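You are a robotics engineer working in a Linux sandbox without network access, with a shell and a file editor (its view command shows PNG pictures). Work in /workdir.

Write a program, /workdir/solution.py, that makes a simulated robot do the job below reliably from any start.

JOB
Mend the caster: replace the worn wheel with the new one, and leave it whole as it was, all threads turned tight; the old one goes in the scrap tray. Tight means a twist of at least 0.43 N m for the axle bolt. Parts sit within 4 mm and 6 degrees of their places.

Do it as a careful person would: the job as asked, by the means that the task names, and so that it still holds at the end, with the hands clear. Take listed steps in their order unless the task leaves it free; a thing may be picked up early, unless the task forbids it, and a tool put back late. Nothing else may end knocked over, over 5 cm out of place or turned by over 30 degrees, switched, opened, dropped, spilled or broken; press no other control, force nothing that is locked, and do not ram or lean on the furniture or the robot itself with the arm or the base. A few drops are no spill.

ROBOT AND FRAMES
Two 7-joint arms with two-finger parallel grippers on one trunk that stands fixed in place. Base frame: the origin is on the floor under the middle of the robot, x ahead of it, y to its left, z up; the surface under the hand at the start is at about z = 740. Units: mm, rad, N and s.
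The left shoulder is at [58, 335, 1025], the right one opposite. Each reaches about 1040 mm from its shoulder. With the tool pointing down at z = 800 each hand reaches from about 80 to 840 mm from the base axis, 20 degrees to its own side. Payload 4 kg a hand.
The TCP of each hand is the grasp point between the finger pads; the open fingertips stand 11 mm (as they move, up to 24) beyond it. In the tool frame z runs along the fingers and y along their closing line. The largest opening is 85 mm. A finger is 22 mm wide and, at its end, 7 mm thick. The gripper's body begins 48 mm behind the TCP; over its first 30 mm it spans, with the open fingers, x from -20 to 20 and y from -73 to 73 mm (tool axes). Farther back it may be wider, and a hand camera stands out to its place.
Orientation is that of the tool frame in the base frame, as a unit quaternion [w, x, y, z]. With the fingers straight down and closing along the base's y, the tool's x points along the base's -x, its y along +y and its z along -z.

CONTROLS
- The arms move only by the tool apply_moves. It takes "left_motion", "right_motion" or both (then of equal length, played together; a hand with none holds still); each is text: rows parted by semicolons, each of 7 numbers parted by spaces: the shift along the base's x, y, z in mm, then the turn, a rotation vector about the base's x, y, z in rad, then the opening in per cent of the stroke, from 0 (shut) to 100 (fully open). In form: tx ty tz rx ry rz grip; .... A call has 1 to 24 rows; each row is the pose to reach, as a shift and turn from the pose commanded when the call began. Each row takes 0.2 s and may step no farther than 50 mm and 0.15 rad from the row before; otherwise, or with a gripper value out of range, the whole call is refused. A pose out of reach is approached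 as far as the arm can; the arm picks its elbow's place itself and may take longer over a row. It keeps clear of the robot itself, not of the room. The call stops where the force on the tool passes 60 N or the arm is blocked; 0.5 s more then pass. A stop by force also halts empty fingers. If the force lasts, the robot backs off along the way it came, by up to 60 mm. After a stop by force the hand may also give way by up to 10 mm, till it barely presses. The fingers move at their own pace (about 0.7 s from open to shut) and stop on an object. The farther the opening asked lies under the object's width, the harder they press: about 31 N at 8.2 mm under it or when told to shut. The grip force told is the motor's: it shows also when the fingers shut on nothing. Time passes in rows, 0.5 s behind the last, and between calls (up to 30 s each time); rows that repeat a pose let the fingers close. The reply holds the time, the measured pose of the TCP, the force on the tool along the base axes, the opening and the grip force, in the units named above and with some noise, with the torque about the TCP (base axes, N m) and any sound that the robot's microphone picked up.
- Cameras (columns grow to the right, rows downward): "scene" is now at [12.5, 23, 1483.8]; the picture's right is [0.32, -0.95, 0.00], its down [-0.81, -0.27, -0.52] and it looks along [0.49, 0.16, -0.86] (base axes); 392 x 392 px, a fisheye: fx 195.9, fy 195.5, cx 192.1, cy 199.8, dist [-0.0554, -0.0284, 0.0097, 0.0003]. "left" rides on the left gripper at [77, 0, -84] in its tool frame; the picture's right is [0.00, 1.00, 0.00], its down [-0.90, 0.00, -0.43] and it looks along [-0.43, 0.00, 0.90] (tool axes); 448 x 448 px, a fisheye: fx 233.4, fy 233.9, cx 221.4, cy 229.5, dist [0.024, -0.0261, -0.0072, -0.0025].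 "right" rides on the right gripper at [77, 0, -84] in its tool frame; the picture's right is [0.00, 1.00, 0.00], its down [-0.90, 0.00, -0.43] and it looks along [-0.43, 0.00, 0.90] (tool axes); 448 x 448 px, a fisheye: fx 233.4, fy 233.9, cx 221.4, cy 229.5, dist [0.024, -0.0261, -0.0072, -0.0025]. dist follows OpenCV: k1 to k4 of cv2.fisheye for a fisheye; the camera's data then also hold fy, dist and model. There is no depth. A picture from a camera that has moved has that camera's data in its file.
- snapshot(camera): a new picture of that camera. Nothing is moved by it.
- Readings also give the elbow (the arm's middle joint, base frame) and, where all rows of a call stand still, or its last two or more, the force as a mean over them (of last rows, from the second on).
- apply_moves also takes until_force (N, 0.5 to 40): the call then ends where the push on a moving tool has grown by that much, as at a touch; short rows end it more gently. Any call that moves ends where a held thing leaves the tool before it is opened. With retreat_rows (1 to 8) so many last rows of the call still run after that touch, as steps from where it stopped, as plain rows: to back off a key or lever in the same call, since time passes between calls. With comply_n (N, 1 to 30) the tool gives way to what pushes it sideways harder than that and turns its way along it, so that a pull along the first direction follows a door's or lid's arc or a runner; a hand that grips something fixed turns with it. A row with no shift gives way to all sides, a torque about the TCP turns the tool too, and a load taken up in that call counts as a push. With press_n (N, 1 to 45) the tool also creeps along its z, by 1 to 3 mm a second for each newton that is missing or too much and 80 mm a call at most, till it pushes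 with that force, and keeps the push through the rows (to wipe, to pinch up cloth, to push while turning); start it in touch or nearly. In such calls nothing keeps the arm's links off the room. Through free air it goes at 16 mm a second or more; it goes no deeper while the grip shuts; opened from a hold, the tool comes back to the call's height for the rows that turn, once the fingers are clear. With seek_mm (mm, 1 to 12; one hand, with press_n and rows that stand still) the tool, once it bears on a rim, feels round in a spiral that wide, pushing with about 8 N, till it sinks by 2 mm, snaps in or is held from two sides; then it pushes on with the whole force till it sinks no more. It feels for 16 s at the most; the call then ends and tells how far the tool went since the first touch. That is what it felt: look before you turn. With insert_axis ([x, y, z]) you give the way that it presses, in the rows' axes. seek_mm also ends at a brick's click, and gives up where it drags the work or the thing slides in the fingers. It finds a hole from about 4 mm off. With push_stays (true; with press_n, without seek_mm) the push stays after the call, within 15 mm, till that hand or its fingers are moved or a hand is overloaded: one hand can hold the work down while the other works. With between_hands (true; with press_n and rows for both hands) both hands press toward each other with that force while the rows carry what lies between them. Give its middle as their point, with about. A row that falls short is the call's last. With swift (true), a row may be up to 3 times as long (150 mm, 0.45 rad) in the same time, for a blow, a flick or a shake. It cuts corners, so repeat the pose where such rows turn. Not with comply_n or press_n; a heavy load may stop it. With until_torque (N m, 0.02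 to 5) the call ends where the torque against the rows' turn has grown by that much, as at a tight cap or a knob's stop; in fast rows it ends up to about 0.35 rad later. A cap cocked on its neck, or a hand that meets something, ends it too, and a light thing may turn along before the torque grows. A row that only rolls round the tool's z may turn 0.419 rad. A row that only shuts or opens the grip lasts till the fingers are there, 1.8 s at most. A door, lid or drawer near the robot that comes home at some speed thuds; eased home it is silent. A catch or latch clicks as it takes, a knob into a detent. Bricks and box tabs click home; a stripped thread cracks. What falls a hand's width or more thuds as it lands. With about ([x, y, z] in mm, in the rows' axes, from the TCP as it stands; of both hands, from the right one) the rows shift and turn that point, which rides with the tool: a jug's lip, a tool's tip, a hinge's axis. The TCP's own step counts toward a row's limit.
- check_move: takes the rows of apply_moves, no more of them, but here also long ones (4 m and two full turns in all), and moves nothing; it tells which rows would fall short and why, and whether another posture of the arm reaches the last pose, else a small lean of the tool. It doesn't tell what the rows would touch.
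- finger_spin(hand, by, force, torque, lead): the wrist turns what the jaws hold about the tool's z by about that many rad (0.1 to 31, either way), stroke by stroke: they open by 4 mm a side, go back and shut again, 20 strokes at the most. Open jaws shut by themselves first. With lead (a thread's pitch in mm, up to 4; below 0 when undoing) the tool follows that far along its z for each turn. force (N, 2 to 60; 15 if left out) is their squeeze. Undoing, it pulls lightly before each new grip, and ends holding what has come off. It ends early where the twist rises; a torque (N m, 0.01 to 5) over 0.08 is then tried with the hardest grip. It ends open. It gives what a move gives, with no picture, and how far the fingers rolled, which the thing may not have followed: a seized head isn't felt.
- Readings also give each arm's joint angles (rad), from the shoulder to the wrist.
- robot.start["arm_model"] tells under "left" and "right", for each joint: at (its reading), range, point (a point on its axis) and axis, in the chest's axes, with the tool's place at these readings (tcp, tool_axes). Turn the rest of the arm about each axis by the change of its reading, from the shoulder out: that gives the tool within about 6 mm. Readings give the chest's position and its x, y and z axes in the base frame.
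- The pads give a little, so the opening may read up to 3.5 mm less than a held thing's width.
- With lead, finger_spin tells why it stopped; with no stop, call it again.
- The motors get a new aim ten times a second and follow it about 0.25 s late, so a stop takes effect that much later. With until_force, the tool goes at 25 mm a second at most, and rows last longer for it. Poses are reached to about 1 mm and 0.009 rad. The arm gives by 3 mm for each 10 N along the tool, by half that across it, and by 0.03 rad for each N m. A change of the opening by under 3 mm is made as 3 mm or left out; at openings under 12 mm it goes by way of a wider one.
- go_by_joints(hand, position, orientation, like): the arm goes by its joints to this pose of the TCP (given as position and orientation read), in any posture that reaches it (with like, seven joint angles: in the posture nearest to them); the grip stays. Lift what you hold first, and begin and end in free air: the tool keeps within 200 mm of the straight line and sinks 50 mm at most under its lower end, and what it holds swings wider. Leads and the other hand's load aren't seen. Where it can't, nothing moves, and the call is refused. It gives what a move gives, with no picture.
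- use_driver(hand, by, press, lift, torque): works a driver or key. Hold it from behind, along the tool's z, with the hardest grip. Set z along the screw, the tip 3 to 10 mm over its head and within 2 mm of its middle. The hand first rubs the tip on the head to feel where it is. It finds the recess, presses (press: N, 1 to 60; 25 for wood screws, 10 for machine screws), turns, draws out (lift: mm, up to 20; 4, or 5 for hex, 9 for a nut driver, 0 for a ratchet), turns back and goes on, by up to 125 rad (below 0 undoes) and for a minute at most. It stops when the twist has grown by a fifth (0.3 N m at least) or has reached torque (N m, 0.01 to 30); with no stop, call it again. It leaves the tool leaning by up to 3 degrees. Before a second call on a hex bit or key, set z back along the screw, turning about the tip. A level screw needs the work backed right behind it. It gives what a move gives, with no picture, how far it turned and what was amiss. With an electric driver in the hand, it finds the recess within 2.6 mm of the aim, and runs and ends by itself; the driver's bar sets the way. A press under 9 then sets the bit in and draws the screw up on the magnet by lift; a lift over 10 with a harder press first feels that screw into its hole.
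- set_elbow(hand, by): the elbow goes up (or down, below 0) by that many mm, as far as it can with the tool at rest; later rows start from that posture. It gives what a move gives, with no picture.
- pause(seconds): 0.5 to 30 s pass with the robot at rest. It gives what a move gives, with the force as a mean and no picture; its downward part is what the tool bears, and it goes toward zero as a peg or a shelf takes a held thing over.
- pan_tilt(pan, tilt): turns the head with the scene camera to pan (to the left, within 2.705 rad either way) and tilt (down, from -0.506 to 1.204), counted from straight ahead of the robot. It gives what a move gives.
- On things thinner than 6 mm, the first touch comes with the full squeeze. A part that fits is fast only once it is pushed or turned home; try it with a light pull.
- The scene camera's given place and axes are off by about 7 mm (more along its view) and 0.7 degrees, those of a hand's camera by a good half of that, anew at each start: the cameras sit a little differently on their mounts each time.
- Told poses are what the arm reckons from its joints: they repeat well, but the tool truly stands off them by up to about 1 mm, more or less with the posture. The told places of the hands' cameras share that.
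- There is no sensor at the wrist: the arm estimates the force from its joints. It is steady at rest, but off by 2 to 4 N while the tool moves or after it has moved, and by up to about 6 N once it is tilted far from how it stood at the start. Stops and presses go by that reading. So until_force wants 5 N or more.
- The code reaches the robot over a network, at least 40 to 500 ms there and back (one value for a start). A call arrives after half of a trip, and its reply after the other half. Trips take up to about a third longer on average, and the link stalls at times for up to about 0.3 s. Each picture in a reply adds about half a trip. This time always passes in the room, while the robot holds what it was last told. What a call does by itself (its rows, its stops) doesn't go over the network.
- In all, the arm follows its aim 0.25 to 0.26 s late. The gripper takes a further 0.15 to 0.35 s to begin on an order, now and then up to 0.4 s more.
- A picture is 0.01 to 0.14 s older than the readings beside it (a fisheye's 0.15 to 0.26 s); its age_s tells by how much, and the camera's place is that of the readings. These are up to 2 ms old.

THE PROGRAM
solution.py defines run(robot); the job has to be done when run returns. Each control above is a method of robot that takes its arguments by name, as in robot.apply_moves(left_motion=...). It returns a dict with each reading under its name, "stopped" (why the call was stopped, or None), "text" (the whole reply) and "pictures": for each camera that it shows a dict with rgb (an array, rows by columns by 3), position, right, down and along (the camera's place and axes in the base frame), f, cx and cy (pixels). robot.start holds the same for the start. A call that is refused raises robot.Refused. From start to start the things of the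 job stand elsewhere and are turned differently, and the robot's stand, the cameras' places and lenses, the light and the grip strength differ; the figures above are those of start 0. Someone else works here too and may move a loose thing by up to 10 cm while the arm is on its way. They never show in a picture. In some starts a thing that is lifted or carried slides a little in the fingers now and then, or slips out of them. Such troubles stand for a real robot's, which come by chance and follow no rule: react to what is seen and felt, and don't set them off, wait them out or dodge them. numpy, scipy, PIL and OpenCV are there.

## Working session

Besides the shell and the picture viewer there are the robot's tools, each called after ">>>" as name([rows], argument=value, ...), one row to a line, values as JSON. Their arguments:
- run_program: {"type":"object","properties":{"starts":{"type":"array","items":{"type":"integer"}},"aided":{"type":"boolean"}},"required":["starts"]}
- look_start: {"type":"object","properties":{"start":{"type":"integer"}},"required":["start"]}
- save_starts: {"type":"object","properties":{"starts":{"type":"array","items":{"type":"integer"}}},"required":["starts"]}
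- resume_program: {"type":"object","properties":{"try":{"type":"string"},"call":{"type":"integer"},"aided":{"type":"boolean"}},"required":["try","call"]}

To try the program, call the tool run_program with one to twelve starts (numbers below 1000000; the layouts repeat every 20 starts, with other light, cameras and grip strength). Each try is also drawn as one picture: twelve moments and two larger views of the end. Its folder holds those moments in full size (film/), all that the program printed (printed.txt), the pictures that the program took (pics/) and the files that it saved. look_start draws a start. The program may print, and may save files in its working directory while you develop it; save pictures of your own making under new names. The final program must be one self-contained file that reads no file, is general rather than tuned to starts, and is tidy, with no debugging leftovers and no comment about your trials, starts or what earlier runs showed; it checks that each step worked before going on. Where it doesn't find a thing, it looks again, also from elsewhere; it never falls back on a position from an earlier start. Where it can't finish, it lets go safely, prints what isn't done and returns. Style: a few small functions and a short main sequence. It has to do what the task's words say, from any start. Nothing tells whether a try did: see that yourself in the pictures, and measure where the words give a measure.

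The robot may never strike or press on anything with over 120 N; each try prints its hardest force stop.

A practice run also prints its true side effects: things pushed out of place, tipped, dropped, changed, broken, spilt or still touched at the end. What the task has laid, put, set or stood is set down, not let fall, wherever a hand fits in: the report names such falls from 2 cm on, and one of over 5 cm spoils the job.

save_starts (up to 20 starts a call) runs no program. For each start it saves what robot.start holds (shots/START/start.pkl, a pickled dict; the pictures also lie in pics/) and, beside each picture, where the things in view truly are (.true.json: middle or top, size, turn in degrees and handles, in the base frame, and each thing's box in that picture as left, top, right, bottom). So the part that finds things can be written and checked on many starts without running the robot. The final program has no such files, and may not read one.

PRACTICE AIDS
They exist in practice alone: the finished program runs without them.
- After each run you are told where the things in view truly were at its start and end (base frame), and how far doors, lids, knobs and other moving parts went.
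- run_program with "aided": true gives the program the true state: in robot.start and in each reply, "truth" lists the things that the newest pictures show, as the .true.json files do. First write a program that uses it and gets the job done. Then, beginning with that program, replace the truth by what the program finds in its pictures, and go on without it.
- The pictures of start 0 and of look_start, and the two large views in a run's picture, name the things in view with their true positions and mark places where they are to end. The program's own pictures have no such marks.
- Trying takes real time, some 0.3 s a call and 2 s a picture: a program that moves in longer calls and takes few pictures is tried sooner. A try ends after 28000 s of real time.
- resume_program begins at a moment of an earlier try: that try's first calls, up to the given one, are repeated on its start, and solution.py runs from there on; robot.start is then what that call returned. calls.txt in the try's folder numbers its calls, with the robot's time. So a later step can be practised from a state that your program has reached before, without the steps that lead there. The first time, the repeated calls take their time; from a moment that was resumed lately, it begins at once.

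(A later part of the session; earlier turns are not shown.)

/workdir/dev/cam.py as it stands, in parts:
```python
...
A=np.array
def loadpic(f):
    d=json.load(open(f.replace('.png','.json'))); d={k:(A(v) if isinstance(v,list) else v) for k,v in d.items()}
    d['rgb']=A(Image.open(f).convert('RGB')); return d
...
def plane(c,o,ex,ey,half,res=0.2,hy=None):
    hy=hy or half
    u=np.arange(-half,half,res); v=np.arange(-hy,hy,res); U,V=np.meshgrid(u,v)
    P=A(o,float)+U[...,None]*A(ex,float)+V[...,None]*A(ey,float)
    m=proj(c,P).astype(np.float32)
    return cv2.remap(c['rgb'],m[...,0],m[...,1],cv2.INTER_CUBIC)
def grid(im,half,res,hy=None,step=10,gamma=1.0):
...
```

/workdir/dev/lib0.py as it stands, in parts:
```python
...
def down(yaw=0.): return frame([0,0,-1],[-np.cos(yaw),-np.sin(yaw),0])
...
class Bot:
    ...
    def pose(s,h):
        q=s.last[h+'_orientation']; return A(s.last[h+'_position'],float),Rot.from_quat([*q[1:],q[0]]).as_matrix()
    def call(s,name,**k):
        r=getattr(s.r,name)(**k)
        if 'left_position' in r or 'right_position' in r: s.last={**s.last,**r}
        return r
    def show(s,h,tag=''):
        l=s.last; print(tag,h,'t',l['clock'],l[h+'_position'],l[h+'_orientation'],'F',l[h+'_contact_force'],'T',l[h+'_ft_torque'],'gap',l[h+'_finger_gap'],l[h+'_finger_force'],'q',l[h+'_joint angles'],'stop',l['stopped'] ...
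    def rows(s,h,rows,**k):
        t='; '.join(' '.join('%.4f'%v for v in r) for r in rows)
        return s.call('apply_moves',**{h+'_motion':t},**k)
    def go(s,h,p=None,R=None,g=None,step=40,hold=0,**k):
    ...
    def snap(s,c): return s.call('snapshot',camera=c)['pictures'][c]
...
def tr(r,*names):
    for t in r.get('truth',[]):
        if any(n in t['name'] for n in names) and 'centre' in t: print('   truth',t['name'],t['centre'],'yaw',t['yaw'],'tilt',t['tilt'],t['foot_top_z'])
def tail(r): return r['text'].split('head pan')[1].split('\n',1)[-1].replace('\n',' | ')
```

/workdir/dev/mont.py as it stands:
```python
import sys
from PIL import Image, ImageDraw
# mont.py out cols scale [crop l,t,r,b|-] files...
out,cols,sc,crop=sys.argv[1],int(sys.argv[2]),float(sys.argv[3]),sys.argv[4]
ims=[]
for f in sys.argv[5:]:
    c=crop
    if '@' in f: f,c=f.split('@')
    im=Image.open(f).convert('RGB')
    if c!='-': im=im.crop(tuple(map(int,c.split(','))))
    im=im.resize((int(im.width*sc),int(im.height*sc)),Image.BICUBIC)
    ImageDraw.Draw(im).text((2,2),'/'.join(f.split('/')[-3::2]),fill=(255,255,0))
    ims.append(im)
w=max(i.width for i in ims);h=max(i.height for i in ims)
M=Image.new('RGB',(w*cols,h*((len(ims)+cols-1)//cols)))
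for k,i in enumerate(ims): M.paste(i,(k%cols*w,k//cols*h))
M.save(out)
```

View /workdir/pics/b.png

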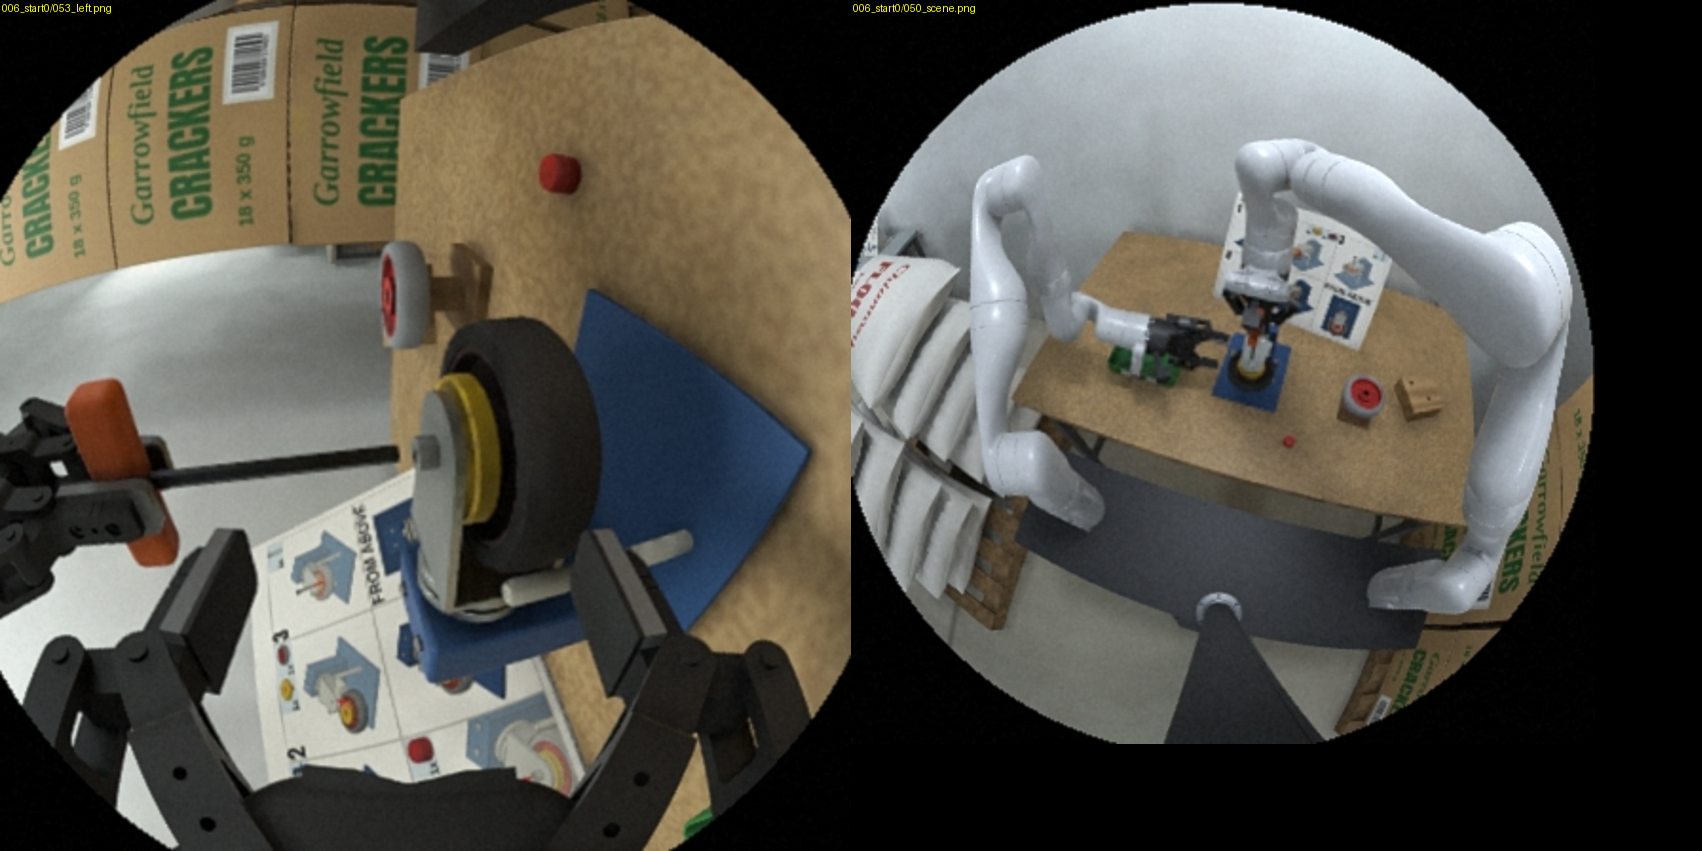

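```bash
cd /workdir; cat > dev/e3.py <<'EOF'
def run(robot):
    b=Bot(robot); h='right'; b.grip[h]=0
    b.last=b.call('pause',seconds=0.5)
    for y in (-np.pi/2,-np.pi,-1.5*np.pi):
        b.go(h,[436,83,986],down(y),hold=2); b.go(h,[436,83,986],down(y),hold=2); b.show(h); r=b.call('snapshot',camera='left'); tr(r,'key')
EOF
cat dev/lib0.py dev/e3.py > solution.py
```

```text
(no output)
```

>>> resume_program(try="006_start0", call=43, aided=true)

```text
start 0: the program ran to its end; ended at 79 s after 10 calls; force stops 0; side effects: caster key is still touched; picture: runs/007_start0/film.png
truly, at the start (base frame, mm): caster holder middle [491.0, 82.0, 799.0], turned -90.0 degrees; new wheel middle [459.0, -175.0, 809.0], turned -93.0 degrees; thread guard middle [436.0, 83.0, 834.0], turned -90.0 degrees; bolt cover middle [436.0, 83.0, 863.0], turned -90.0 degrees; worn wheel middle [436.0, 83.0, 826.0], turned -90.0 degrees; scrap tray top [460.0, 330.0, 744.0], turned -90.0 degrees; scrap tray middle [460.0, 330.0, 760.0], turned -90.0 degrees; wheel stand middle [459.0, -175.0, 770.0], turned -93.0 degrees; hex key middle [517.0, -359.0, 804.0], turned -65.0 degrees
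truly, at the end (base frame, mm): caster holder middle [491.0, 82.0, 799.0], turned -90.0 degrees; new wheel middle [459.0, -175.0, 809.0], turned -93.0 degrees; thread guard middle [436.0, 83.0, 834.0], turned -90.0 degrees; axle bolt middle [436.0, 83.0, 827.0], turned -90.0 degrees; bolt cover middle [336.0, -37.0, 749.0], turned -90.0 degrees; worn wheel middle [436.0, 83.0, 826.0], turned -90.0 degrees; scrap tray top [460.0, 330.0, 744.0], turned -90.0 degrees; hex key middle [435.0, 82.0, 928.0], turned 90.0 degrees; scrap tray middle [460.0, 330.0, 760.0], turned -90.0 degrees; wheel stand middle [459.0, -175.0, 770.0], turned -93.0 degrees; leaflet middle [759.0, 26.0, 873.0], turned -98.0 degrees
 right t 69.3 [435.9, 82.7, 985.7] [0.001, 0.708, 0.706, 0.0] F [-1.9, -0.3, 0.0] T [0.14, -0.24, 0.03] gap 17.9 30.9 q [1.091, 0.667, 0.513, 1.162, -0.311, 1.389, 0.953] stop None
   truth hex key [436.0, 84.0, 930.0] yaw -90.0 tilt 0 [873.0, 986.0]
 right t 73.9 [435.4, 82.8, 986.0] [-0.001, 1.0, -0.001, 0.0] F [-1.4, 1.8, -2.2] T [-0.33, -0.24, -0.05] gap 17.9 31.2 q [1.246, 0.737, 0.871, 1.171, -0.545, 1.459, -0.461] stop None
   truth hex key [436.0, 83.0, 930.0] yaw 180.0 tilt 0 [874.0, 986.0]
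 right t 78.5 [435.6, 83.0, 986.5] [-0.001, -0.706, 0.708, 0.001] F [0.2, -1.0, 0.4] T [0.13, 0.03, -0.06] gap 17.9 31.2 q [1.351, 0.848, 1.201, 1.171, -0.777, 1.58, -1.892] stop None
   truth hex key [435.0, 82.0, 928.0] yaw 90.0 tilt 0 [871.0, 984.0]
```

```bash
cd /workdir; R=runs/007_start0; cat $R/calls.txt | tail -4 | tr '\n' ';'; python3 - <<'EOF'
import sys,glob; sys.path.insert(0,'dev')
from cam import *
o=[]
for f in ['runs/006_start0/pics/053_left.png']+sorted(glob.glob('runs/007_start0/pics/*left.png'))[-3:]:
    p=loadpic(f); v=A([436,83,862])-p['position']; ex=np.cross(v,[0,0,1]); ex/=np.linalg.norm(ex); print(f,p['position'],ex)
    o.append(grid(plane(p,[436,83,862],ex,[0,0,-1],22,0.1,40),22,0.1,40,gamma=0.7))
Image.fromarray(np.hstack(o)).save('pics/a.png')
EOF
```

```text
50 73.9 s snapshot;51 77.3 s apply_moves;52 78.5 s apply_moves;53 78.6 s snapshot;runs/006_start0/pics/053_left.png [332.2 216.8 900.2] [-0.79011474 -0.61295897  0.        ]
runs/007_start0/pics/059_left.png [332.3 216.9 899.9] [-0.79062228 -0.61230418  0.        ]
runs/007_start0/pics/063_left.png [332.3 216.9 899.9] [-0.79062228 -0.61230418  0.        ]
runs/007_start0/pics/067_left.png [332.3 216.9 899.9] [-0.79062228 -0.61230418  0.        ]
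```

View /workdir/pics/a.png

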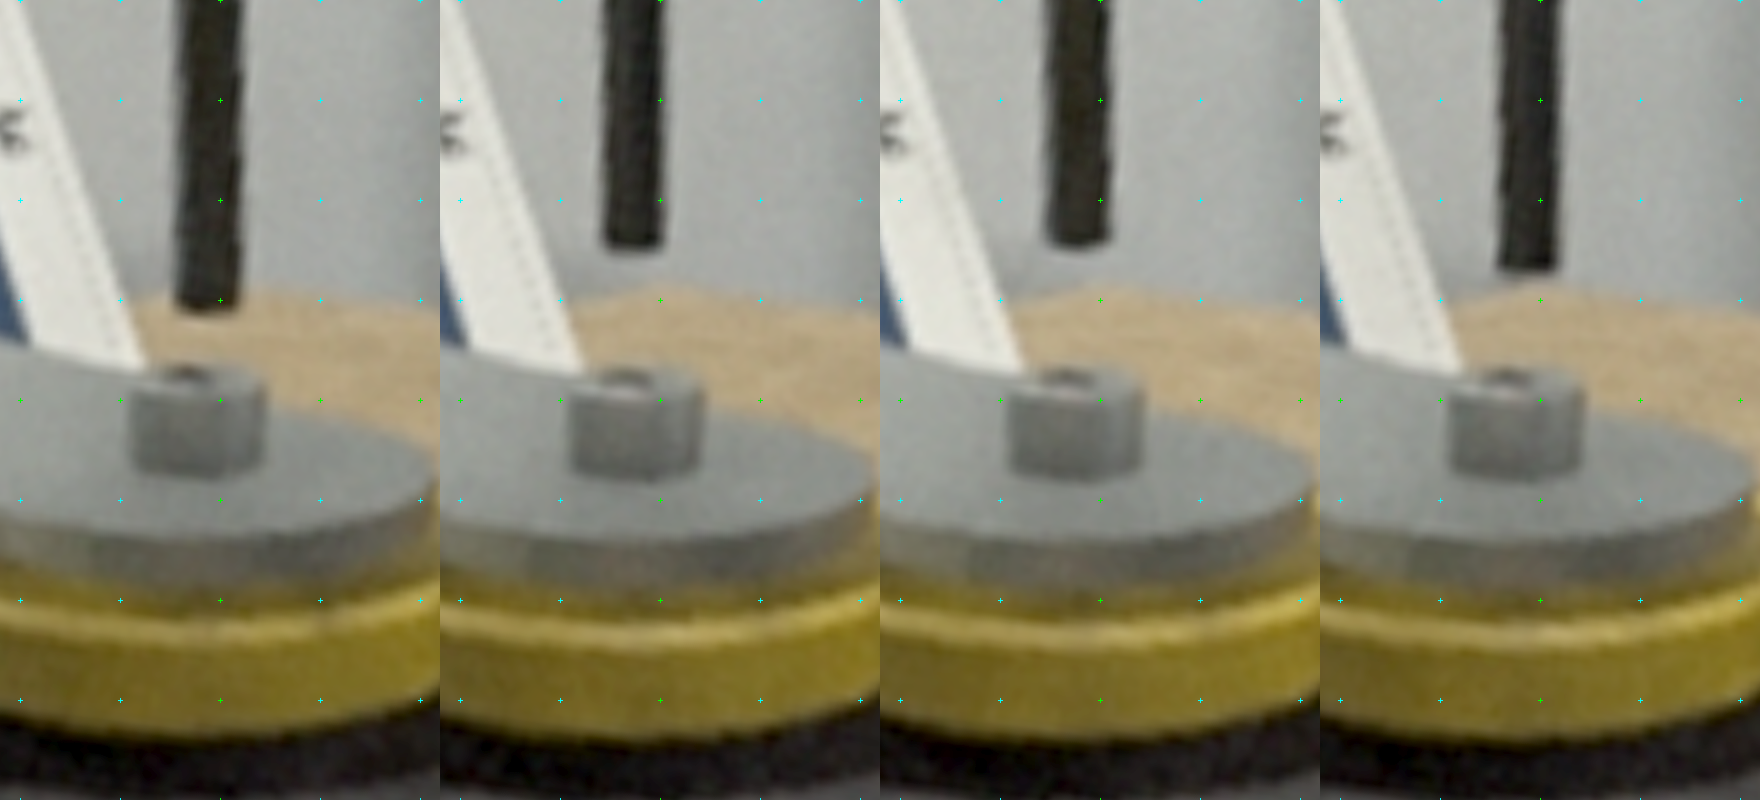

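```bash
cd /workdir; cat >> dev/lib0.py <<'EOF'
def yawof(R): return np.arctan2(-R[1,0],-R[0,0])
def brief(b,h,tag=''):
    l=b.last; p,R=b.pose(h); print(tag,'t',l['clock'],p,'yaw %.1f'%np.degrees(yawof(R)),'z',R[:2,2]*57.3,'F',l[h+'_contact_force'],'T',l[h+'_ft_torque'],'gap',l[h+'_finger_gap'],'q7',l[h+'_joint angles'][6],l['stopped'] or '')
EOF
cat > dev/e3.py <<'EOF'
def run(robot):
    b=Bot(robot); h='right'; b.grip[h]=0
    b.last=b.call('pause',seconds=0.5); brief(b,h)
    r=b.rows(h,[[0,0,-i,0,0,0,0] for i in range(1,22)],until_force=6); brief(b,h,'touch'); r=b.call('snapshot',camera='left'); tr(r,'key')
    for i in range(8):
        r=b.rows(h,[[0,0,0,0,0,0.05*i,0] for i in range(1,5)],press_n=8); brief(b,h,'turn'); print(tail(r))
    r=b.call('snapshot',camera='left'); tr(r,'key','axle')
EOF
cat dev/lib0.py dev/e3.py > solution.py
```

```text
(no output)
```

>>> resume_program(try="007_start0", call=50, aided=true)

```text
start 0: the program ran to its end; ended at 90 s after 12 calls; force stops 0; side effects: caster key is still touched; picture: runs/008_start0/film.png
truly, at the start (base frame, mm): caster holder middle [491.0, 82.0, 799.0], turned -90.0 degrees; new wheel middle [459.0, -175.0, 809.0], turned -93.0 degrees; thread guard middle [436.0, 83.0, 834.0], turned -90.0 degrees; bolt cover middle [436.0, 83.0, 863.0], turned -90.0 degrees; worn wheel middle [436.0, 83.0, 826.0], turned -90.0 degrees; scrap tray top [460.0, 330.0, 744.0], turned -90.0 degrees; scrap tray middle [460.0, 330.0, 760.0], turned -90.0 degrees; wheel stand middle [459.0, -175.0, 770.0], turned -93.0 degrees; hex key middle [517.0, -359.0, 804.0], turned -65.0 degrees
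truly, at the end (base frame, mm): caster holder middle [491.0, 82.0, 799.0], turned -90.0 degrees; new wheel middle [459.0, -175.0, 809.0], turned -93.0 degrees; thread guard middle [436.0, 83.0, 834.0], turned -90.0 degrees; axle bolt middle [436.0, 83.0, 827.0], turned -35.0 degrees; bolt cover middle [336.0, -37.0, 749.0], turned -90.0 degrees; worn wheel middle [436.0, 83.0, 826.0], turned -90.0 degrees; scrap tray top [460.0, 330.0, 744.0], turned -90.0 degrees; hex key middle [436.0, 83.0, 913.0], turned -89.0 degrees; scrap tray middle [460.0, 330.0, 760.0], turned -90.0 degrees; wheel stand middle [459.0, -175.0, 770.0], turned -93.0 degrees; leaflet middle [759.0, 26.0, 873.0], turned -98.0 degrees
 t 75.0 [435.5  82.9 985.7] yaw 179.9 z [0.   0.11] F [-1.4, 1.8, -2.2] T [-0.32, -0.22, -0.06] gap 17.9 q7 -0.461 
touch t 78.9 [435.7  82.9 972.1] yaw 179.9 z [0.   0.11] F [-0.8, -0.9, 0.9] T [0.14, -0.06, -0.01] gap 17.9 q7 -0.454 stopped in row 17 (right hand): the force on the tool changed by as much as was asked; the commanded pose now lies on the row's line, as far along as the tool got
   truth hex key [436.0, 83.0, 916.0] yaw 180.0 tilt 0 [860.0, 973.0]
turn t 80.4 [435.6  83.  972. ] yaw -168.5 z [0. 0.] F [-2.4, -1.4, 9.8] T [-0.06, 0.08, -0.03] gap 17.9 q7 -0.276 
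, tilt: [0.323, 1.026]
turn t 81.8 [436.2  82.6 971.7] yaw -157.3 z [-0.25  0.07] F [-1.8, -0.8, 6.7] T [-0.44, -0.14, 0.04] gap 17.9 q7 -0.101 
, tilt: [0.323, 1.026]
turn t 83.2 [435.9  82.6 968.5] yaw -146.0 z [-0.19 -0.18] F [-3.6, -3.3, 8.6] T [0.24, -0.33, -0.07] gap 17.9 q7 0.072 
, tilt: [0.323, 1.026]
turn t 84.5 [435.6  82.2 968.4] yaw -135.8 z [0.17 0.19] F [-0.6, -0.8, 6.8] T [-0.09, 0.28, -0.77] gap 18.3 q7 0.229 
, tilt: [0.323, 1.026]
turn t 86.0 [435.8  82.3 968.4] yaw -123.5 z [0.15 0.21] F [-2.0, 0.1, 6.1] T [-0.34, 0.06, -0.29] gap 18.3 q7 0.419 
, tilt: [0.323, 1.026]
turn t 87.3 [436.2  82.3 968.4] yaw -111.2 z [0. 0.] F [-3.2, -2.2, 5.2] T [-0.06, -0.08, 0.02] gap 17.9 q7 0.606 
, tilt: [0.323, 1.026]
turn t 88.7 [436.1  82.2 968.4] yaw -100.0 z [ 0.16 -0.01] F [-2.5, -2.8, 6.7] T [0.02, -0.07, 0.11] gap 17.9 q7 0.777 
, tilt: [0.323, 1.026]
turn t 90.1 [436.   82.  968.4] yaw -88.6 z [0.32 0.17] F [-0.9, 0.2, 8.6] T [-0.23, -0.09, -0.06] gap 17.9 q7 0.951 
, tilt: [0.323, 1.026]
   truth axle bolt [436.0, 83.0, 827.0] yaw -35.0 tilt 0 [792.0, 862.0]
   truth hex key [436.0, 83.0, 913.0] yaw -89.0 tilt 0 [857.0, 969.0]
```

```bash
cd /workdir; cat > dev/e3.py <<'EOF'
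def run(robot):
    b=Bot(robot); h='right'; b.grip[h]=0
    b.last=b.call('pause',seconds=0.5); brief(b,h)
    b.go(h,[436,83,1000],step=10); brief(b,h); tr(b.call('snapshot',camera='left'),'key','axle')
    R=down(np.radians(-65))
    b.go(h,[516.9,-360.4,1000],R); b.go(h,[516.9,-360.4,912],R,hold=2); b.go(h,[516.9,-360.4,910],R,hold=2); brief(b,h); tr(b.call('snapshot',camera=h),'key')
    b.go(h,[516.9,-360.4,855],step=3,until_force=8); brief(b,h,'in'); tr(b.call('snapshot',camera=h),'key')
    b.go(h,g=50); tr(b.call('snapshot',camera=h),'key')
    b.go(h,[516.9,-360.4,980],R); R=down(-np.pi/2)
    b.go(h,[436,83,950],R,g=30); b.go(h,[436,83,879.5],R,hold=2); brief(b,h); b.snap('left')
    for i in range(4):
        r=b.call('finger_spin',hand=h,by=-20,force=15,lead=-1.25); brief(b,h); print(tail(r)); tr(b.call('snapshot',camera='left'),'axle')
        if b.last['right_finger_gap']<14: break
EOF
cat dev/lib0.py dev/e3.py > solution.py; tail -2 runs/008_start0/calls.txt
```

```text
61 90.1 s apply_moves
62 90.1 s snapshot
```

>>> resume_program(try="008_start0", call=62, aided=true)

```text
start 0: the program ran to its end; ended at 129 s after 17 calls; force stops 0; side effects: caster bolt is still touched; picture: runs/009_start0/film.png
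truly, at the start (base frame, mm): caster holder middle [491.0, 82.0, 799.0], turned -90.0 degrees; new wheel middle [459.0, -175.0, 809.0], turned -93.0 degrees; thread guard middle [436.0, 83.0, 834.0], turned -90.0 degrees; bolt cover middle [436.0, 83.0, 863.0], turned -90.0 degrees; worn wheel middle [436.0, 83.0, 826.0], turned -90.0 degrees; scrap tray top [460.0, 330.0, 744.0], turned -90.0 degrees; scrap tray middle [460.0, 330.0, 760.0], turned -90.0 degrees; wheel stand middle [459.0, -175.0, 770.0], turned -93.0 degrees; hex key middle [517.0, -359.0, 804.0], turned -65.0 degrees
truly, at the end (base frame, mm): caster holder middle [491.0, 82.0, 799.0], turned -90.0 degrees; new wheel middle [459.0, -175.0, 809.0], turned -93.0 degrees; thread guard middle [436.0, 83.0, 834.0], turned -90.0 degrees; axle bolt middle [436.0, 83.0, 827.0], turned -7.0 degrees; bolt cover middle [336.0, -37.0, 749.0], turned -90.0 degrees; worn wheel middle [436.0, 83.0, 826.0], turned -90.0 degrees; scrap tray top [460.0, 330.0, 744.0], turned -90.0 degrees; scrap tray middle [460.0, 330.0, 760.0], turned -90.0 degrees; wheel stand middle [459.0, -175.0, 770.0], turned -93.0 degrees; leaflet middle [759.0, 26.0, 873.0], turned -98.0 degrees; tool block middle [531.0, -342.0, 765.0], turned -65.0 degrees
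 t 91.2 [436.2  82.3 968.4] yaw -88.5 z [0.24 0.08] F [-1.0, 0.0, 9.7] T [-0.2, -0.01, -0.06] gap 17.9 q7 0.951 
 t 92.6 [435.7  83.3 994.7] yaw -88.7 z [0.16 0.  ] F [-0.9, -0.1, -0.4] T [0.01, -0.15, -0.11] gap 17.9 q7 0.935 
   truth axle bolt [436.0, 83.0, 827.0] yaw -35.0 tilt 0 [792.0, 862.0]
   truth hex key [435.0, 84.0, 939.0] yaw -89.0 tilt 0 [883.0, 996.0]
 t 98.4 [ 516.8 -359.7  910.2] yaw -64.9 z [ 0.01 -0.41] F [-1.1, 0.8, -0.3] T [-0.07, -0.15, -0.04] gap 17.9 q7 2.3 
   truth hex key [516.0, -359.0, 854.0] yaw -65.0 tilt 1 [798.0, 911.0]
in t 103.2 [ 517.3 -360.5  859.5] yaw -64.9 z [ 0.01 -0.41] F [-0.7, 0.7, 0.1] T [-0.06, -0.05, -0.06] gap 17.9 q7 2.328 stopped in row 19 (right hand): the force on the tool changed by as much as was asked; the commanded pose now lies on the row's line, as far along as the tool got
   truth hex key [516.0, -360.0, 804.0] yaw -65.0 tilt 1 [747.0, 861.0]
   truth hex key [516.0, -361.0, 804.0] yaw -65.0 tilt 0 [748.0, 860.0]
 t 110.7 [436.6  82.  879.5] yaw -90.2 z [-0.24  0.08] F [-1.6, 1.2, 1.0] T [-0.28, -0.16, 0.07] gap 25.7 q7 0.956 
 t 128.9 [455.3  84.3 878.4] yaw 13.3 z [-2.72 -0.43] F [0.9, -0.7, 1.7] T [0.05, 0.12, -0.1] gap 0.0 q7 2.51 the grip shut on nothing
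fingers rolled: -1.204 | strokes: 2 | stopped: the grip shut on nothing
   truth axle bolt [436.0, 83.0, 827.0] yaw -7.0 tilt 0 [792.0, 862.0]
```

```bash
cd /workdir; tail -5 runs/009_start0/calls.txt; cat > dev/e3.py <<'EOF'
def run(robot):
    b=Bot(robot); h='right'; b.grip[h]=30
    b.last=b.call('pause',seconds=0.5); brief(b,h)
    def roll(a,dz,g,hold=0):
        n=int(np.ceil(abs(a)/0.4)); rows=[[0,0,dz*i/n,0,0,a*i/n,g] for i in range(1,n+1)]
        return b.rows(h,rows+rows[-1:]*hold)
    b.go(h,[436,83,880],down(-np.pi/2),hold=2); brief(b,h)
    roll(-3.3,0,30); brief(b,h,'start')
    for i in range(12):
        b.rows(h,[[0,0,0,0,0,0,5]]); brief(b,h,'grip')
        r=roll(5,1,5); brief(b,h,'rolled'); 
        b.rows(h,[[0,0,1.5,0,0,0,5],[0,0,3,0,0,0,5],[0,0,3,0,0,0,5],[0,0,3,0,0,0,5]]); brief(b,h,'pull'); tr(b.call('snapshot',camera='left'),'axle')
        if b.last['right_contact_force'][2]>-4: break
        b.rows(h,[[0,0,-3,0,0,0,5]]*2+[[0,0,-3,0,0,0,28]])
        r=roll(-5,0,28)
EOF
cat dev/lib0.py dev/e3.py > solution.py
```

```text
75 109.4 s apply_moves
76 110.7 s apply_moves
77 110.8 s snapshot
78 128.9 s finger_spin
79 128.9 s snapshot
```

>>> resume_program(try="009_start0", call=77, aided=true)

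```text
start 0: the program ran to its end; ended at 139 s after 13 calls; force stops 0; side effects: caster bolt is still touched; picture: runs/010_start0/film.png
truly, at the start (base frame, mm): caster holder middle [491.0, 82.0, 799.0], turned -90.0 degrees; new wheel middle [459.0, -175.0, 809.0], turned -93.0 degrees; thread guard middle [436.0, 83.0, 834.0], turned -90.0 degrees; bolt cover middle [436.0, 83.0, 863.0], turned -90.0 degrees; worn wheel middle [436.0, 83.0, 826.0], turned -90.0 degrees; scrap tray top [460.0, 330.0, 744.0], turned -90.0 degrees; scrap tray middle [460.0, 330.0, 760.0], turned -90.0 degrees; wheel stand middle [459.0, -175.0, 770.0], turned -93.0 degrees; hex key middle [517.0, -359.0, 804.0], turned -65.0 degrees
truly, at the end (base frame, mm): caster holder middle [499.0, 80.0, 799.0], turned -89.0 degrees; new wheel middle [459.0, -175.0, 809.0], turned -93.0 degrees; thread guard middle [444.0, 79.0, 834.0], turned -87.0 degrees; axle bolt middle [444.0, 79.0, 828.0], turned 36.0 degrees; bolt cover middle [336.0, -37.0, 749.0], turned -90.0 degrees; worn wheel middle [444.0, 79.0, 826.0], turned -87.0 degrees; scrap tray top [460.0, 330.0, 744.0], turned -90.0 degrees; scrap tray middle [460.0, 330.0, 760.0], turned -90.0 degrees; wheel stand middle [459.0, -175.0, 770.0], turned -93.0 degrees; leaflet middle [759.0, 26.0, 873.0], turned -98.0 degrees; hex key middle [516.0, -359.0, 804.0], turned -65.0 degrees; tool block middle [530.0, -342.0, 765.0], turned -65.0 degrees
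 t 112.6 [436.9  82.5 885.8] yaw -90.0 z [-0.16  0.  ] F [-0.7, 0.0, -0.3] T [-0.11, 0.02, 0.02] gap 26.1 q7 0.958 
 t 113.8 [435.9  82.8 880. ] yaw -90.0 z [0.24 0.08] F [-0.4, 0.7, -0.3] T [-0.12, -0.11, 0.11] gap 26.1 q7 0.956 
start t 117.5 [436.3  82.5 879.8] yaw 80.8 z [-0.25 -0.06] F [-2.4, 0.2, 2.2] T [-0.09, -0.39, -0.1] gap 26.1 q7 -1.901 
grip t 119.4 [436.3  82.6 879.5] yaw 80.8 z [-0.34 -0.14] F [-0.1, -0.7, 0.4] T [-0.06, -0.42, -0.09] gap 13.3 q7 -1.902 
rolled t 124.0 [441.7  82.6 882. ] yaw 5.2 z [-1.62  0.27] F [9.2, 2.7, 0.7] T [-0.37, 0.8, -1.06] gap 11.7 q7 1.819 
pull t 125.3 [441.7  82.5 882.1] yaw 5.3 z [-1.39  0.39] F [10.8, 5.6, -4.8] T [-0.35, 0.69, -1.05] gap 11.7 q7 1.817 
grip t 133.0 [443.9  82.  882.6] yaw 80.3 z [0.9  0.01] F [12.7, 0.3, -0.9] T [-0.18, -0.66, 0.03] gap 11.3 q7 -1.911 
rolled t 137.7 [443.5  79.5 882.7] yaw 6.4 z [ 1.05 -0.29] F [11.5, -3.2, 1.1] T [-0.18, -0.55, 0.03] gap 11.7 q7 1.862 
pull t 139.1 [443.5  79.5 882.7] yaw 6.4 z [ 0.94 -0.41] F [12.6, -2.0, -3.5] T [-0.16, -0.53, 0.04] gap 11.7 q7 1.862
```

```bash
cd /workdir; cat > dev/e3.py <<'EOF'
def run(robot):
    b=Bot(robot); h='right'; b.grip[h]=0
    b.last=b.call('pause',seconds=0.5); brief(b,h)
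    def roll(a,dz,g,hold=0,**k):
        n=int(np.ceil(abs(a)/0.3)); rows=[[0,0,dz*i/n,0,0,a*i/n,g] for i in range(1,n+1)]
        return b.rows(h,rows+rows[-1:]*hold,**k)
    roll(1.6,0,0,press_n=5); brief(b,h,'start')
    S=np.radians(300)
    for i in range(9):
        b.rows(h,[[0,0,7,0,0,0,0],[0,0,14,0,0,0,0]]); brief(b,h,'up')
        roll(-S,0,0)
        b.rows(h,[[0,0,-2*k,0,0,0,0] for k in range(1,11)],until_force=6); brief(b,h,'down')
        r=roll(S,0,0,press_n=5); brief(b,h,'rolled'); r=b.call('snapshot',camera='left'); tr(r,'axle','key','holder')
EOF
cat dev/lib0.py dev/e3.py > solution.py
```

```text
(no output)
```

>>> resume_program(try="008_start0", call=62, aided=true)

```text
start 0: the program ran to its end; ended at 249 s after 47 calls; force stops 0; side effects: caster key is still touched; picture: runs/011_start0/film.png
truly, at the start (base frame, mm): caster holder middle [491.0, 82.0, 799.0], turned -90.0 degrees; new wheel middle [459.0, -175.0, 809.0], turned -93.0 degrees; thread guard middle [436.0, 83.0, 834.0], turned -90.0 degrees; bolt cover middle [436.0, 83.0, 863.0], turned -90.0 degrees; worn wheel middle [436.0, 83.0, 826.0], turned -90.0 degrees; scrap tray top [460.0, 330.0, 744.0], turned -90.0 degrees; scrap tray middle [460.0, 330.0, 760.0], turned -90.0 degrees; wheel stand middle [459.0, -175.0, 770.0], turned -93.0 degrees; hex key middle [517.0, -359.0, 804.0], turned -65.0 degrees
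truly, at the end (base frame, mm): caster holder middle [491.0, 82.0, 799.0], turned -90.0 degrees; new wheel middle [459.0, -175.0, 809.0], turned -93.0 degrees; thread guard middle [436.0, 83.0, 834.0], turned -90.0 degrees; axle bolt middle [436.0, 83.0, 832.0], turned -118.0 degrees; bolt cover middle [336.0, -37.0, 749.0], turned -90.0 degrees; worn wheel middle [436.0, 83.0, 826.0], turned -90.0 degrees; scrap tray top [460.0, 330.0, 744.0], turned -90.0 degrees; hex key middle [435.0, 83.0, 918.0], turned 3.0 degrees; scrap tray middle [460.0, 330.0, 760.0], turned -90.0 degrees; wheel stand middle [459.0, -175.0, 770.0], turned -93.0 degrees; leaflet middle [759.0, 26.0, 873.0], turned -98.0 degrees
 82.9 973.2] yaw 3.1 z [0.34 0.12] F [-1.4, 0.1, 3.5] T [0.01, -0.44, -0.13] gap 17.9 q7 2.248 
   truth caster holder [491.0, 82.0, 799.0] yaw -90.0 tilt 0 [740.0, 858.0]
   truth axle bolt [436.0, 83.0, 832.0] yaw 63.0 tilt 0 [797.0, 867.0]
   truth hex key [435.0, 83.0, 918.0] yaw 3.0 tilt 1 [861.0, 974.0]
up t 198.3 [435.8  82.9 985.1] yaw 3.0 z [-0.    0.11] F [-1.3, -0.4, -0.3] T [-0.11, -0.13, -0.06] gap 17.9 q7 2.25 
down t 206.2 [436.1  82.9 973.2] yaw 63.4 z [ 0.06 -0.1 ] F [-3.2, -0.3, 0.2] T [0.01, -0.52, -0.01] gap 17.9 q7 -2.381 stopped in row 9 (right hand): the force on the tool changed by as much as was asked; the commanded pose now lies on the row's line, as far along as the tool got
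rolled t 214.4 [436.1  83.  973.2] yaw 3.3 z [0.34 0.12] F [0.6, -0.4, 3.9] T [-0.05, 0.03, -0.01] gap 17.9 q7 2.26 
   truth caster holder [491.0, 82.0, 799.0] yaw -90.0 tilt 0 [740.0, 858.0]
   truth axle bolt [436.0, 83.0, 832.0] yaw 3.0 tilt 0 [797.0, 867.0]
   truth hex key [435.0, 83.0, 918.0] yaw 3.0 tilt 1 [861.0, 974.0]
up t 215.5 [436.   82.7 984.9] yaw 3.2 z [0.11 0.12] F [0.5, -1.3, 1.6] T [0.09, 0.08, -0.01] gap 17.9 q7 2.262 
down t 223.1 [436.1  82.4 973.2] yaw 63.5 z [0.1  0.06] F [-0.9, -0.6, 2.2] T [0.14, -0.13, 0.0] gap 17.9 q7 -2.325 stopped in row 8 (right hand): the force on the tool changed by as much as was asked; the commanded pose now lies on the row's line, as far along as the tool got
rolled t 231.4 [436.2  83.1 973.4] yaw 3.3 z [ 0.35 -0.1 ] F [-1.0, -1.5, 6.3] T [-0.01, -0.17, -0.12] gap 17.9 q7 2.307 
   truth caster holder [491.0, 82.0, 799.0] yaw -90.0 tilt 0 [740.0, 858.0]
   truth axle bolt [436.0, 83.0, 832.0] yaw -58.0 tilt 0 [797.0, 867.0]
   truth hex key [435.0, 83.0, 918.0] yaw 3.0 tilt 1 [861.0, 974.0]
up t 232.4 [435.9  82.6 984.5] yaw 3.1 z [ 0.12 -0.11] F [-1.3, 0.9, -1.0] T [-0.17, -0.15, -0.02] gap 17.9 q7 2.306 
down t 240.3 [435.7  83.  973.4] yaw 63.5 z [0. 0.] F [0.3, -1.2, 0.1] T [0.04, 0.06, -0.04] gap 17.9 q7 -2.297 stopped in row 10 (right hand): the force on the tool changed by as much as was asked; the commanded pose now lies on the row's line, as far along as the tool got
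rolled t 248.6 [435.6  83.1 973.4] yaw 3.2 z [0.34 0.01] F [-1.2, -1.4, 3.9] T [0.08, -0.22, -0.08] gap 17.9 q7 2.335 
   truth caster holder [491.0, 82.0, 799.0] yaw -90.0 tilt 0 [740.0, 858.0]
   truth axle bolt [436.0, 83.0, 832.0] yaw -118.0 tilt 0 [797.0, 867.0]
   truth hex key [435.0, 83.0, 918.0] yaw 3.0 tilt 1 [861.0, 974.0]
```

```bash
cd /workdir; sed -e 's/stopped in row \([0-9]*\).*/S\1/' runs/011_start0/printed.txt | head -24
```

```text
 t 91.2 [436.2  82.3 968.4] yaw -88.5 z [0.24 0.08] F [-0.8, 0.2, 8.6] T [-0.18, -0.04, -0.06] gap 17.9 q7 0.951 
start t 94.2 [436.8  83.  968.7] yaw 3.1 z [0.23 0.01] F [-0.8, -0.6, 5.1] T [0.11, -0.29, -0.11] gap 17.9 q7 2.36 
up t 95.2 [435.3  82.6 979.4] yaw 3.0 z [-0.11 -0.  ] F [-1.4, 1.1, -1.6] T [-0.08, -0.33, -0.07] gap 17.9 q7 2.358 
down t 102.9 [436.3  83.2 968.7] yaw 63.3 z [ 0.06 -0.1 ] F [-2.7, 0.2, 0.5] T [-0.01, -0.45, 0.06] gap 17.9 q7 -2.278 S9
rolled t 111.3 [436.   83.3 970. ] yaw 3.3 z [ 0.35 -0.22] F [-1.4, -1.3, 3.7] T [0.06, -0.45, -0.07] gap 17.9 q7 2.353 
   truth caster holder [491.0, 82.0, 799.0] yaw -90.0 tilt 0 [740.0, 858.0]
   truth axle bolt [436.0, 83.0, 828.0] yaw -2.0 tilt 0 [793.0, 863.0]
   truth hex key [435.0, 83.0, 914.0] yaw 3.0 tilt 1 [858.0, 971.0]
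up t 112.3 [435.4  82.7 980.7] yaw 3.2 z [-0.1  -0.46] F [-0.8, -1.6, 0.1] T [0.1, -0.11, 0.04] gap 17.9 q7 2.353 
down t 120.0 [436.1  83.1 970. ] yaw 63.3 z [ 0.22 -0.13] F [-3.1, -2.0, 0.8] T [0.17, -0.45, 0.09] gap 17.9 q7 -2.285 S8
rolled t 128.4 [436.4  82.8 971.1] yaw 3.3 z [ 0.23 -0.11] F [-1.0, -2.6, 5.2] T [0.16, -0.15, -0.11] gap 17.9 q7 2.349 
   truth caster holder [491.0, 82.0, 799.0] yaw -90.0 tilt 0 [740.0, 858.0]
   truth axle bolt [436.0, 83.0, 829.0] yaw -62.0 tilt 0 [794.0, 864.0]
   truth hex key [436.0, 83.0, 915.0] yaw 3.0 tilt 1 [859.0, 972.0]
up t 129.5 [435.5  82.4 982.5] yaw 3.2 z [-0.11 -0.23] F [-0.1, 0.0, 0.0] T [-0.09, -0.06, -0.08] gap 17.9 q7 2.347 
down t 137.2 [436.1  83.  970.9] yaw 63.5 z [ 0.16 -0.04] F [0.5, 0.1, 3.1] T [0.02, -0.04, -0.01] gap 17.9 q7 -2.302 S9
rolled t 145.6 [435.9  82.9 972. ] yaw 3.4 z [ 0.46 -0.1 ] F [-1.1, -1.3, 4.3] T [-0.07, -0.25, -0.01] gap 17.9 q7 2.33 
   truth caster holder [491.0, 82.0, 799.0] yaw -90.0 tilt 0 [740.0, 858.0]
   truth axle bolt [436.0, 83.0, 830.0] yaw -122.0 tilt 0 [795.0, 865.0]
   truth hex key [435.0, 83.0, 916.0] yaw 3.0 tilt 1 [860.0, 973.0]
up t 146.6 [436.1  82.7 983.8] yaw 3.2 z [ 0.24 -0.22] F [-0.5, -1.4, 0.2] T [0.04, -0.11, 0.01] gap 17.9 q7 2.328 
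down t 154.5 [436.1  82.9 972. ] yaw 63.3 z [ 0.06 -0.1 ] F [-0.9, 1.1, 0.6] T [-0.14, -0.15, -0.14] gap 17.9 q7 -2.337 S9
rolled t 162.8 [436.6  82.9 972.8] yaw 3.6 z [0.11 0.  ] F [-0.9, 0.4, 4.6] T [-0.1, -0.2, -0.1] gap 17.9 q7 2.302 
   truth caster holder [491.0, 82.0, 799.0] yaw -90.0 tilt 0 [740.0, 858.0]
```

```bash
cd /workdir; tail -1 runs/011_start0/calls.txt; python3 - <<'EOF'
import sys,glob; sys.path.insert(0,'dev')
from cam import *
o=[]
y=np.radians(-65); ex=A([np.cos(y),np.sin(y),0]); ey=A([np.sin(y),-np.cos(y),0])
for f in ['runs/003_start0/pics/037_right.png','runs/003_start0/pics/032_right.png']:
    p=loadpic(f); o.append(grid(plane(p,[531,-341,790],ex,ey,62,0.2),62,0.2))
Image.fromarray(np.hstack(o)).save('pics/a.png')
EOF
```

```text
109 248.7 s snapshot
```

View /workdir/pics/a.png

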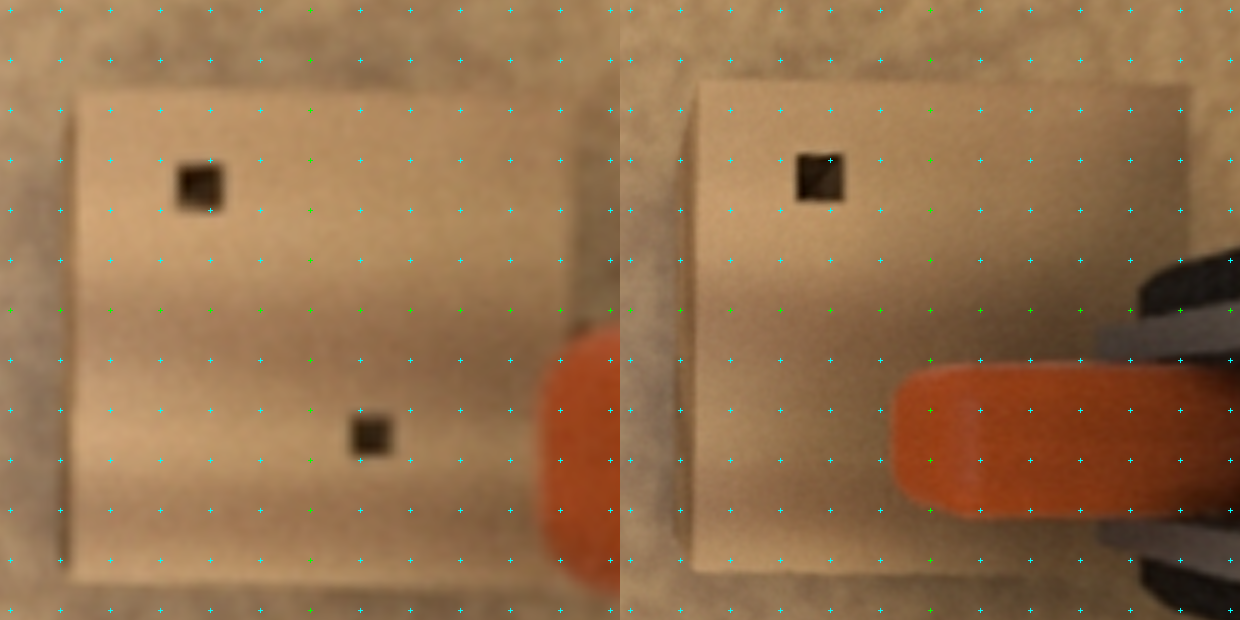

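```bash
cd /workdir; cat >> dev/lib0.py <<'EOF'
def brief(b,h,tag=''):
    l=b.last; p,R=b.pose(h); print(tag,'t',l['clock'],p,'yaw %.1f'%np.degrees(yawof(R)),'F',l[h+'_contact_force'],'T',l[h+'_ft_torque'],'gap',l[h+'_finger_gap'],'q7',l[h+'_joint angles'][6],(l['stopped'] or '')[:40])
def go2(b,h,p,R=None,**k):
    b.go(h,p,R,hold=1,**k); return b.go(h,p,R,hold=1)
EOF
cat > dev/e3.py <<'EOF'
def run(robot):
    b=Bot(robot); h='right'; b.grip[h]=0
    b.last=b.call('pause',seconds=0.5)
    b.go(h,[436,83,1005],step=10)
    R=down(np.radians(-65))
    b.go(h,[516.9,-360.4,1000],R); go2(b,h,[516.9,-360.4,910],R)
    b.go(h,[516.9,-360.4,855],step=3,until_force=8); brief(b,h,'in')
    b.go(h,g=50)
    b.go(h,[516.9,-360.4,980],R); R=down(-np.pi/2)
    b.go(h,[436,83,950],R,g=30); go2(b,h,[436,83,880.5],R); brief(b,h)
    b.go(h,g=0); brief(b,h,'grip'); tr(b.call('snapshot',camera='left'),'axle')
    b.go(h,[436,83,900],step=3); brief(b,h,'up')
    b.go(h,[436,83,960],step=10); brief(b,h,'up');  tr(b.call('snapshot',camera='left'),'axle'); b.snap(h)
    R=down(np.radians(-65-90)); H=A([547.6,-305.6,0])
    b.go(h,[500,-200,1000],R); b.go(h,H+[0,0,1000]); go2(b,h,H+[0,0,880],R); tr(b.call('snapshot',camera=h),'axle')
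    b.go(h,H+[0,0,810],step=3,until_force=6); brief(b,h,'in'); tr(b.call('snapshot',camera=h),'axle')
EOF
cat dev/lib0.py dev/e3.py > solution.py
```

```text
(no output)
```

>>> resume_program(try="011_start0", call=109, aided=true)

```text
start 0: the program ran to its end; ended at 284 s after 24 calls; force stops 0; side effects: none; picture: runs/012_start0/film.png
truly, at the start (base frame, mm): caster holder middle [491.0, 82.0, 799.0], turned -90.0 degrees; new wheel middle [459.0, -175.0, 809.0], turned -93.0 degrees; thread guard middle [436.0, 83.0, 834.0], turned -90.0 degrees; bolt cover middle [436.0, 83.0, 863.0], turned -90.0 degrees; worn wheel middle [436.0, 83.0, 826.0], turned -90.0 degrees; scrap tray top [460.0, 330.0, 744.0], turned -90.0 degrees; scrap tray middle [460.0, 330.0, 760.0], turned -90.0 degrees; wheel stand middle [459.0, -175.0, 770.0], turned -93.0 degrees; hex key middle [517.0, -359.0, 804.0], turned -65.0 degrees
truly, at the end (base frame, mm): caster holder middle [491.0, 82.0, 799.0], turned -90.0 degrees; new wheel middle [459.0, -175.0, 809.0], turned -93.0 degrees; thread guard middle [436.0, 83.0, 834.0], turned -90.0 degrees; axle bolt middle [513.0, -95.0, 745.0], turned 127.0 degrees; bolt cover middle [336.0, -37.0, 749.0], turned -90.0 degrees; worn wheel middle [436.0, 83.0, 826.0], turned -90.0 degrees; scrap tray top [460.0, 330.0, 744.0], turned -90.0 degrees; tool block middle [531.0, -343.0, 765.0], turned -65.0 degrees; hex key middle [517.0, -359.0, 804.0], turned -65.0 degrees; wheel stand middle [459.0, -175.0, 770.0], turned -93.0 degrees; scrap tray middle [460.0, 330.0, 760.0], turned -90.0 degrees; leaflet middle [759.0, 26.0, 873.0], turned -98.0 degrees
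in t 259.4 [ 516.6 -360.4  872.8] yaw -65.0 F [-0.4, -0.7, -0.6] T [0.04, 0.0, -0.08] gap 17.9 q7 2.168 stopped in row 16 (right hand): the forc
 t 267.0 [435.9  82.8 881.1] yaw -89.8 F [-2.6, 0.4, 0.5] T [-0.03, -0.42, -0.04] gap 26.1 q7 0.826 
grip t 268.1 [436.1  83.2 881.5] yaw -89.9 F [-0.6, 2.2, 0.2] T [-0.25, -0.18, -0.03] gap 13.3 q7 0.819 
   truth axle bolt [436.0, 83.0, 832.0] yaw -117.0 tilt 0 [797.0, 867.0]
up t 270.2 [435.8  82.9 899.4] yaw -89.9 F [-1.6, 0.6, -2.7] T [-0.12, -0.3, -0.01] gap 13.3 q7 0.815 
up t 272.2 [436.2  82.8 960.3] yaw -89.9 F [-0.4, 0.3, 0.0] T [-0.11, -0.12, -0.06] gap 13.3 q7 0.803 
   truth axle bolt [436.0, 83.0, 910.0] yaw -117.0 tilt 0 [875.0, 945.0]
   truth axle bolt [513.0, -95.0, 745.0] yaw 127.0 tilt 87 [735.0, 755.0]
in t 284.1 [ 547.6 -306.3  814.1] yaw -154.9 F [-3.1, -0.9, 1.2] T [0.04, -0.38, 0.1] gap 0.0 q7 0.691 stopped in row 24 (right hand): the forc
   truth axle bolt [513.0, -95.0, 745.0] yaw 127.0 tilt 87 [735.0, 755.0]
```

```bash
cd /workdir; R=runs/012_start0; tail -1 $R/calls.txt; python3 dev/mont.py pics/b.png 4 1.0 - $(ls $R/pics/*.png | tail -4)
```

```text
133 284.2 s snapshot
```

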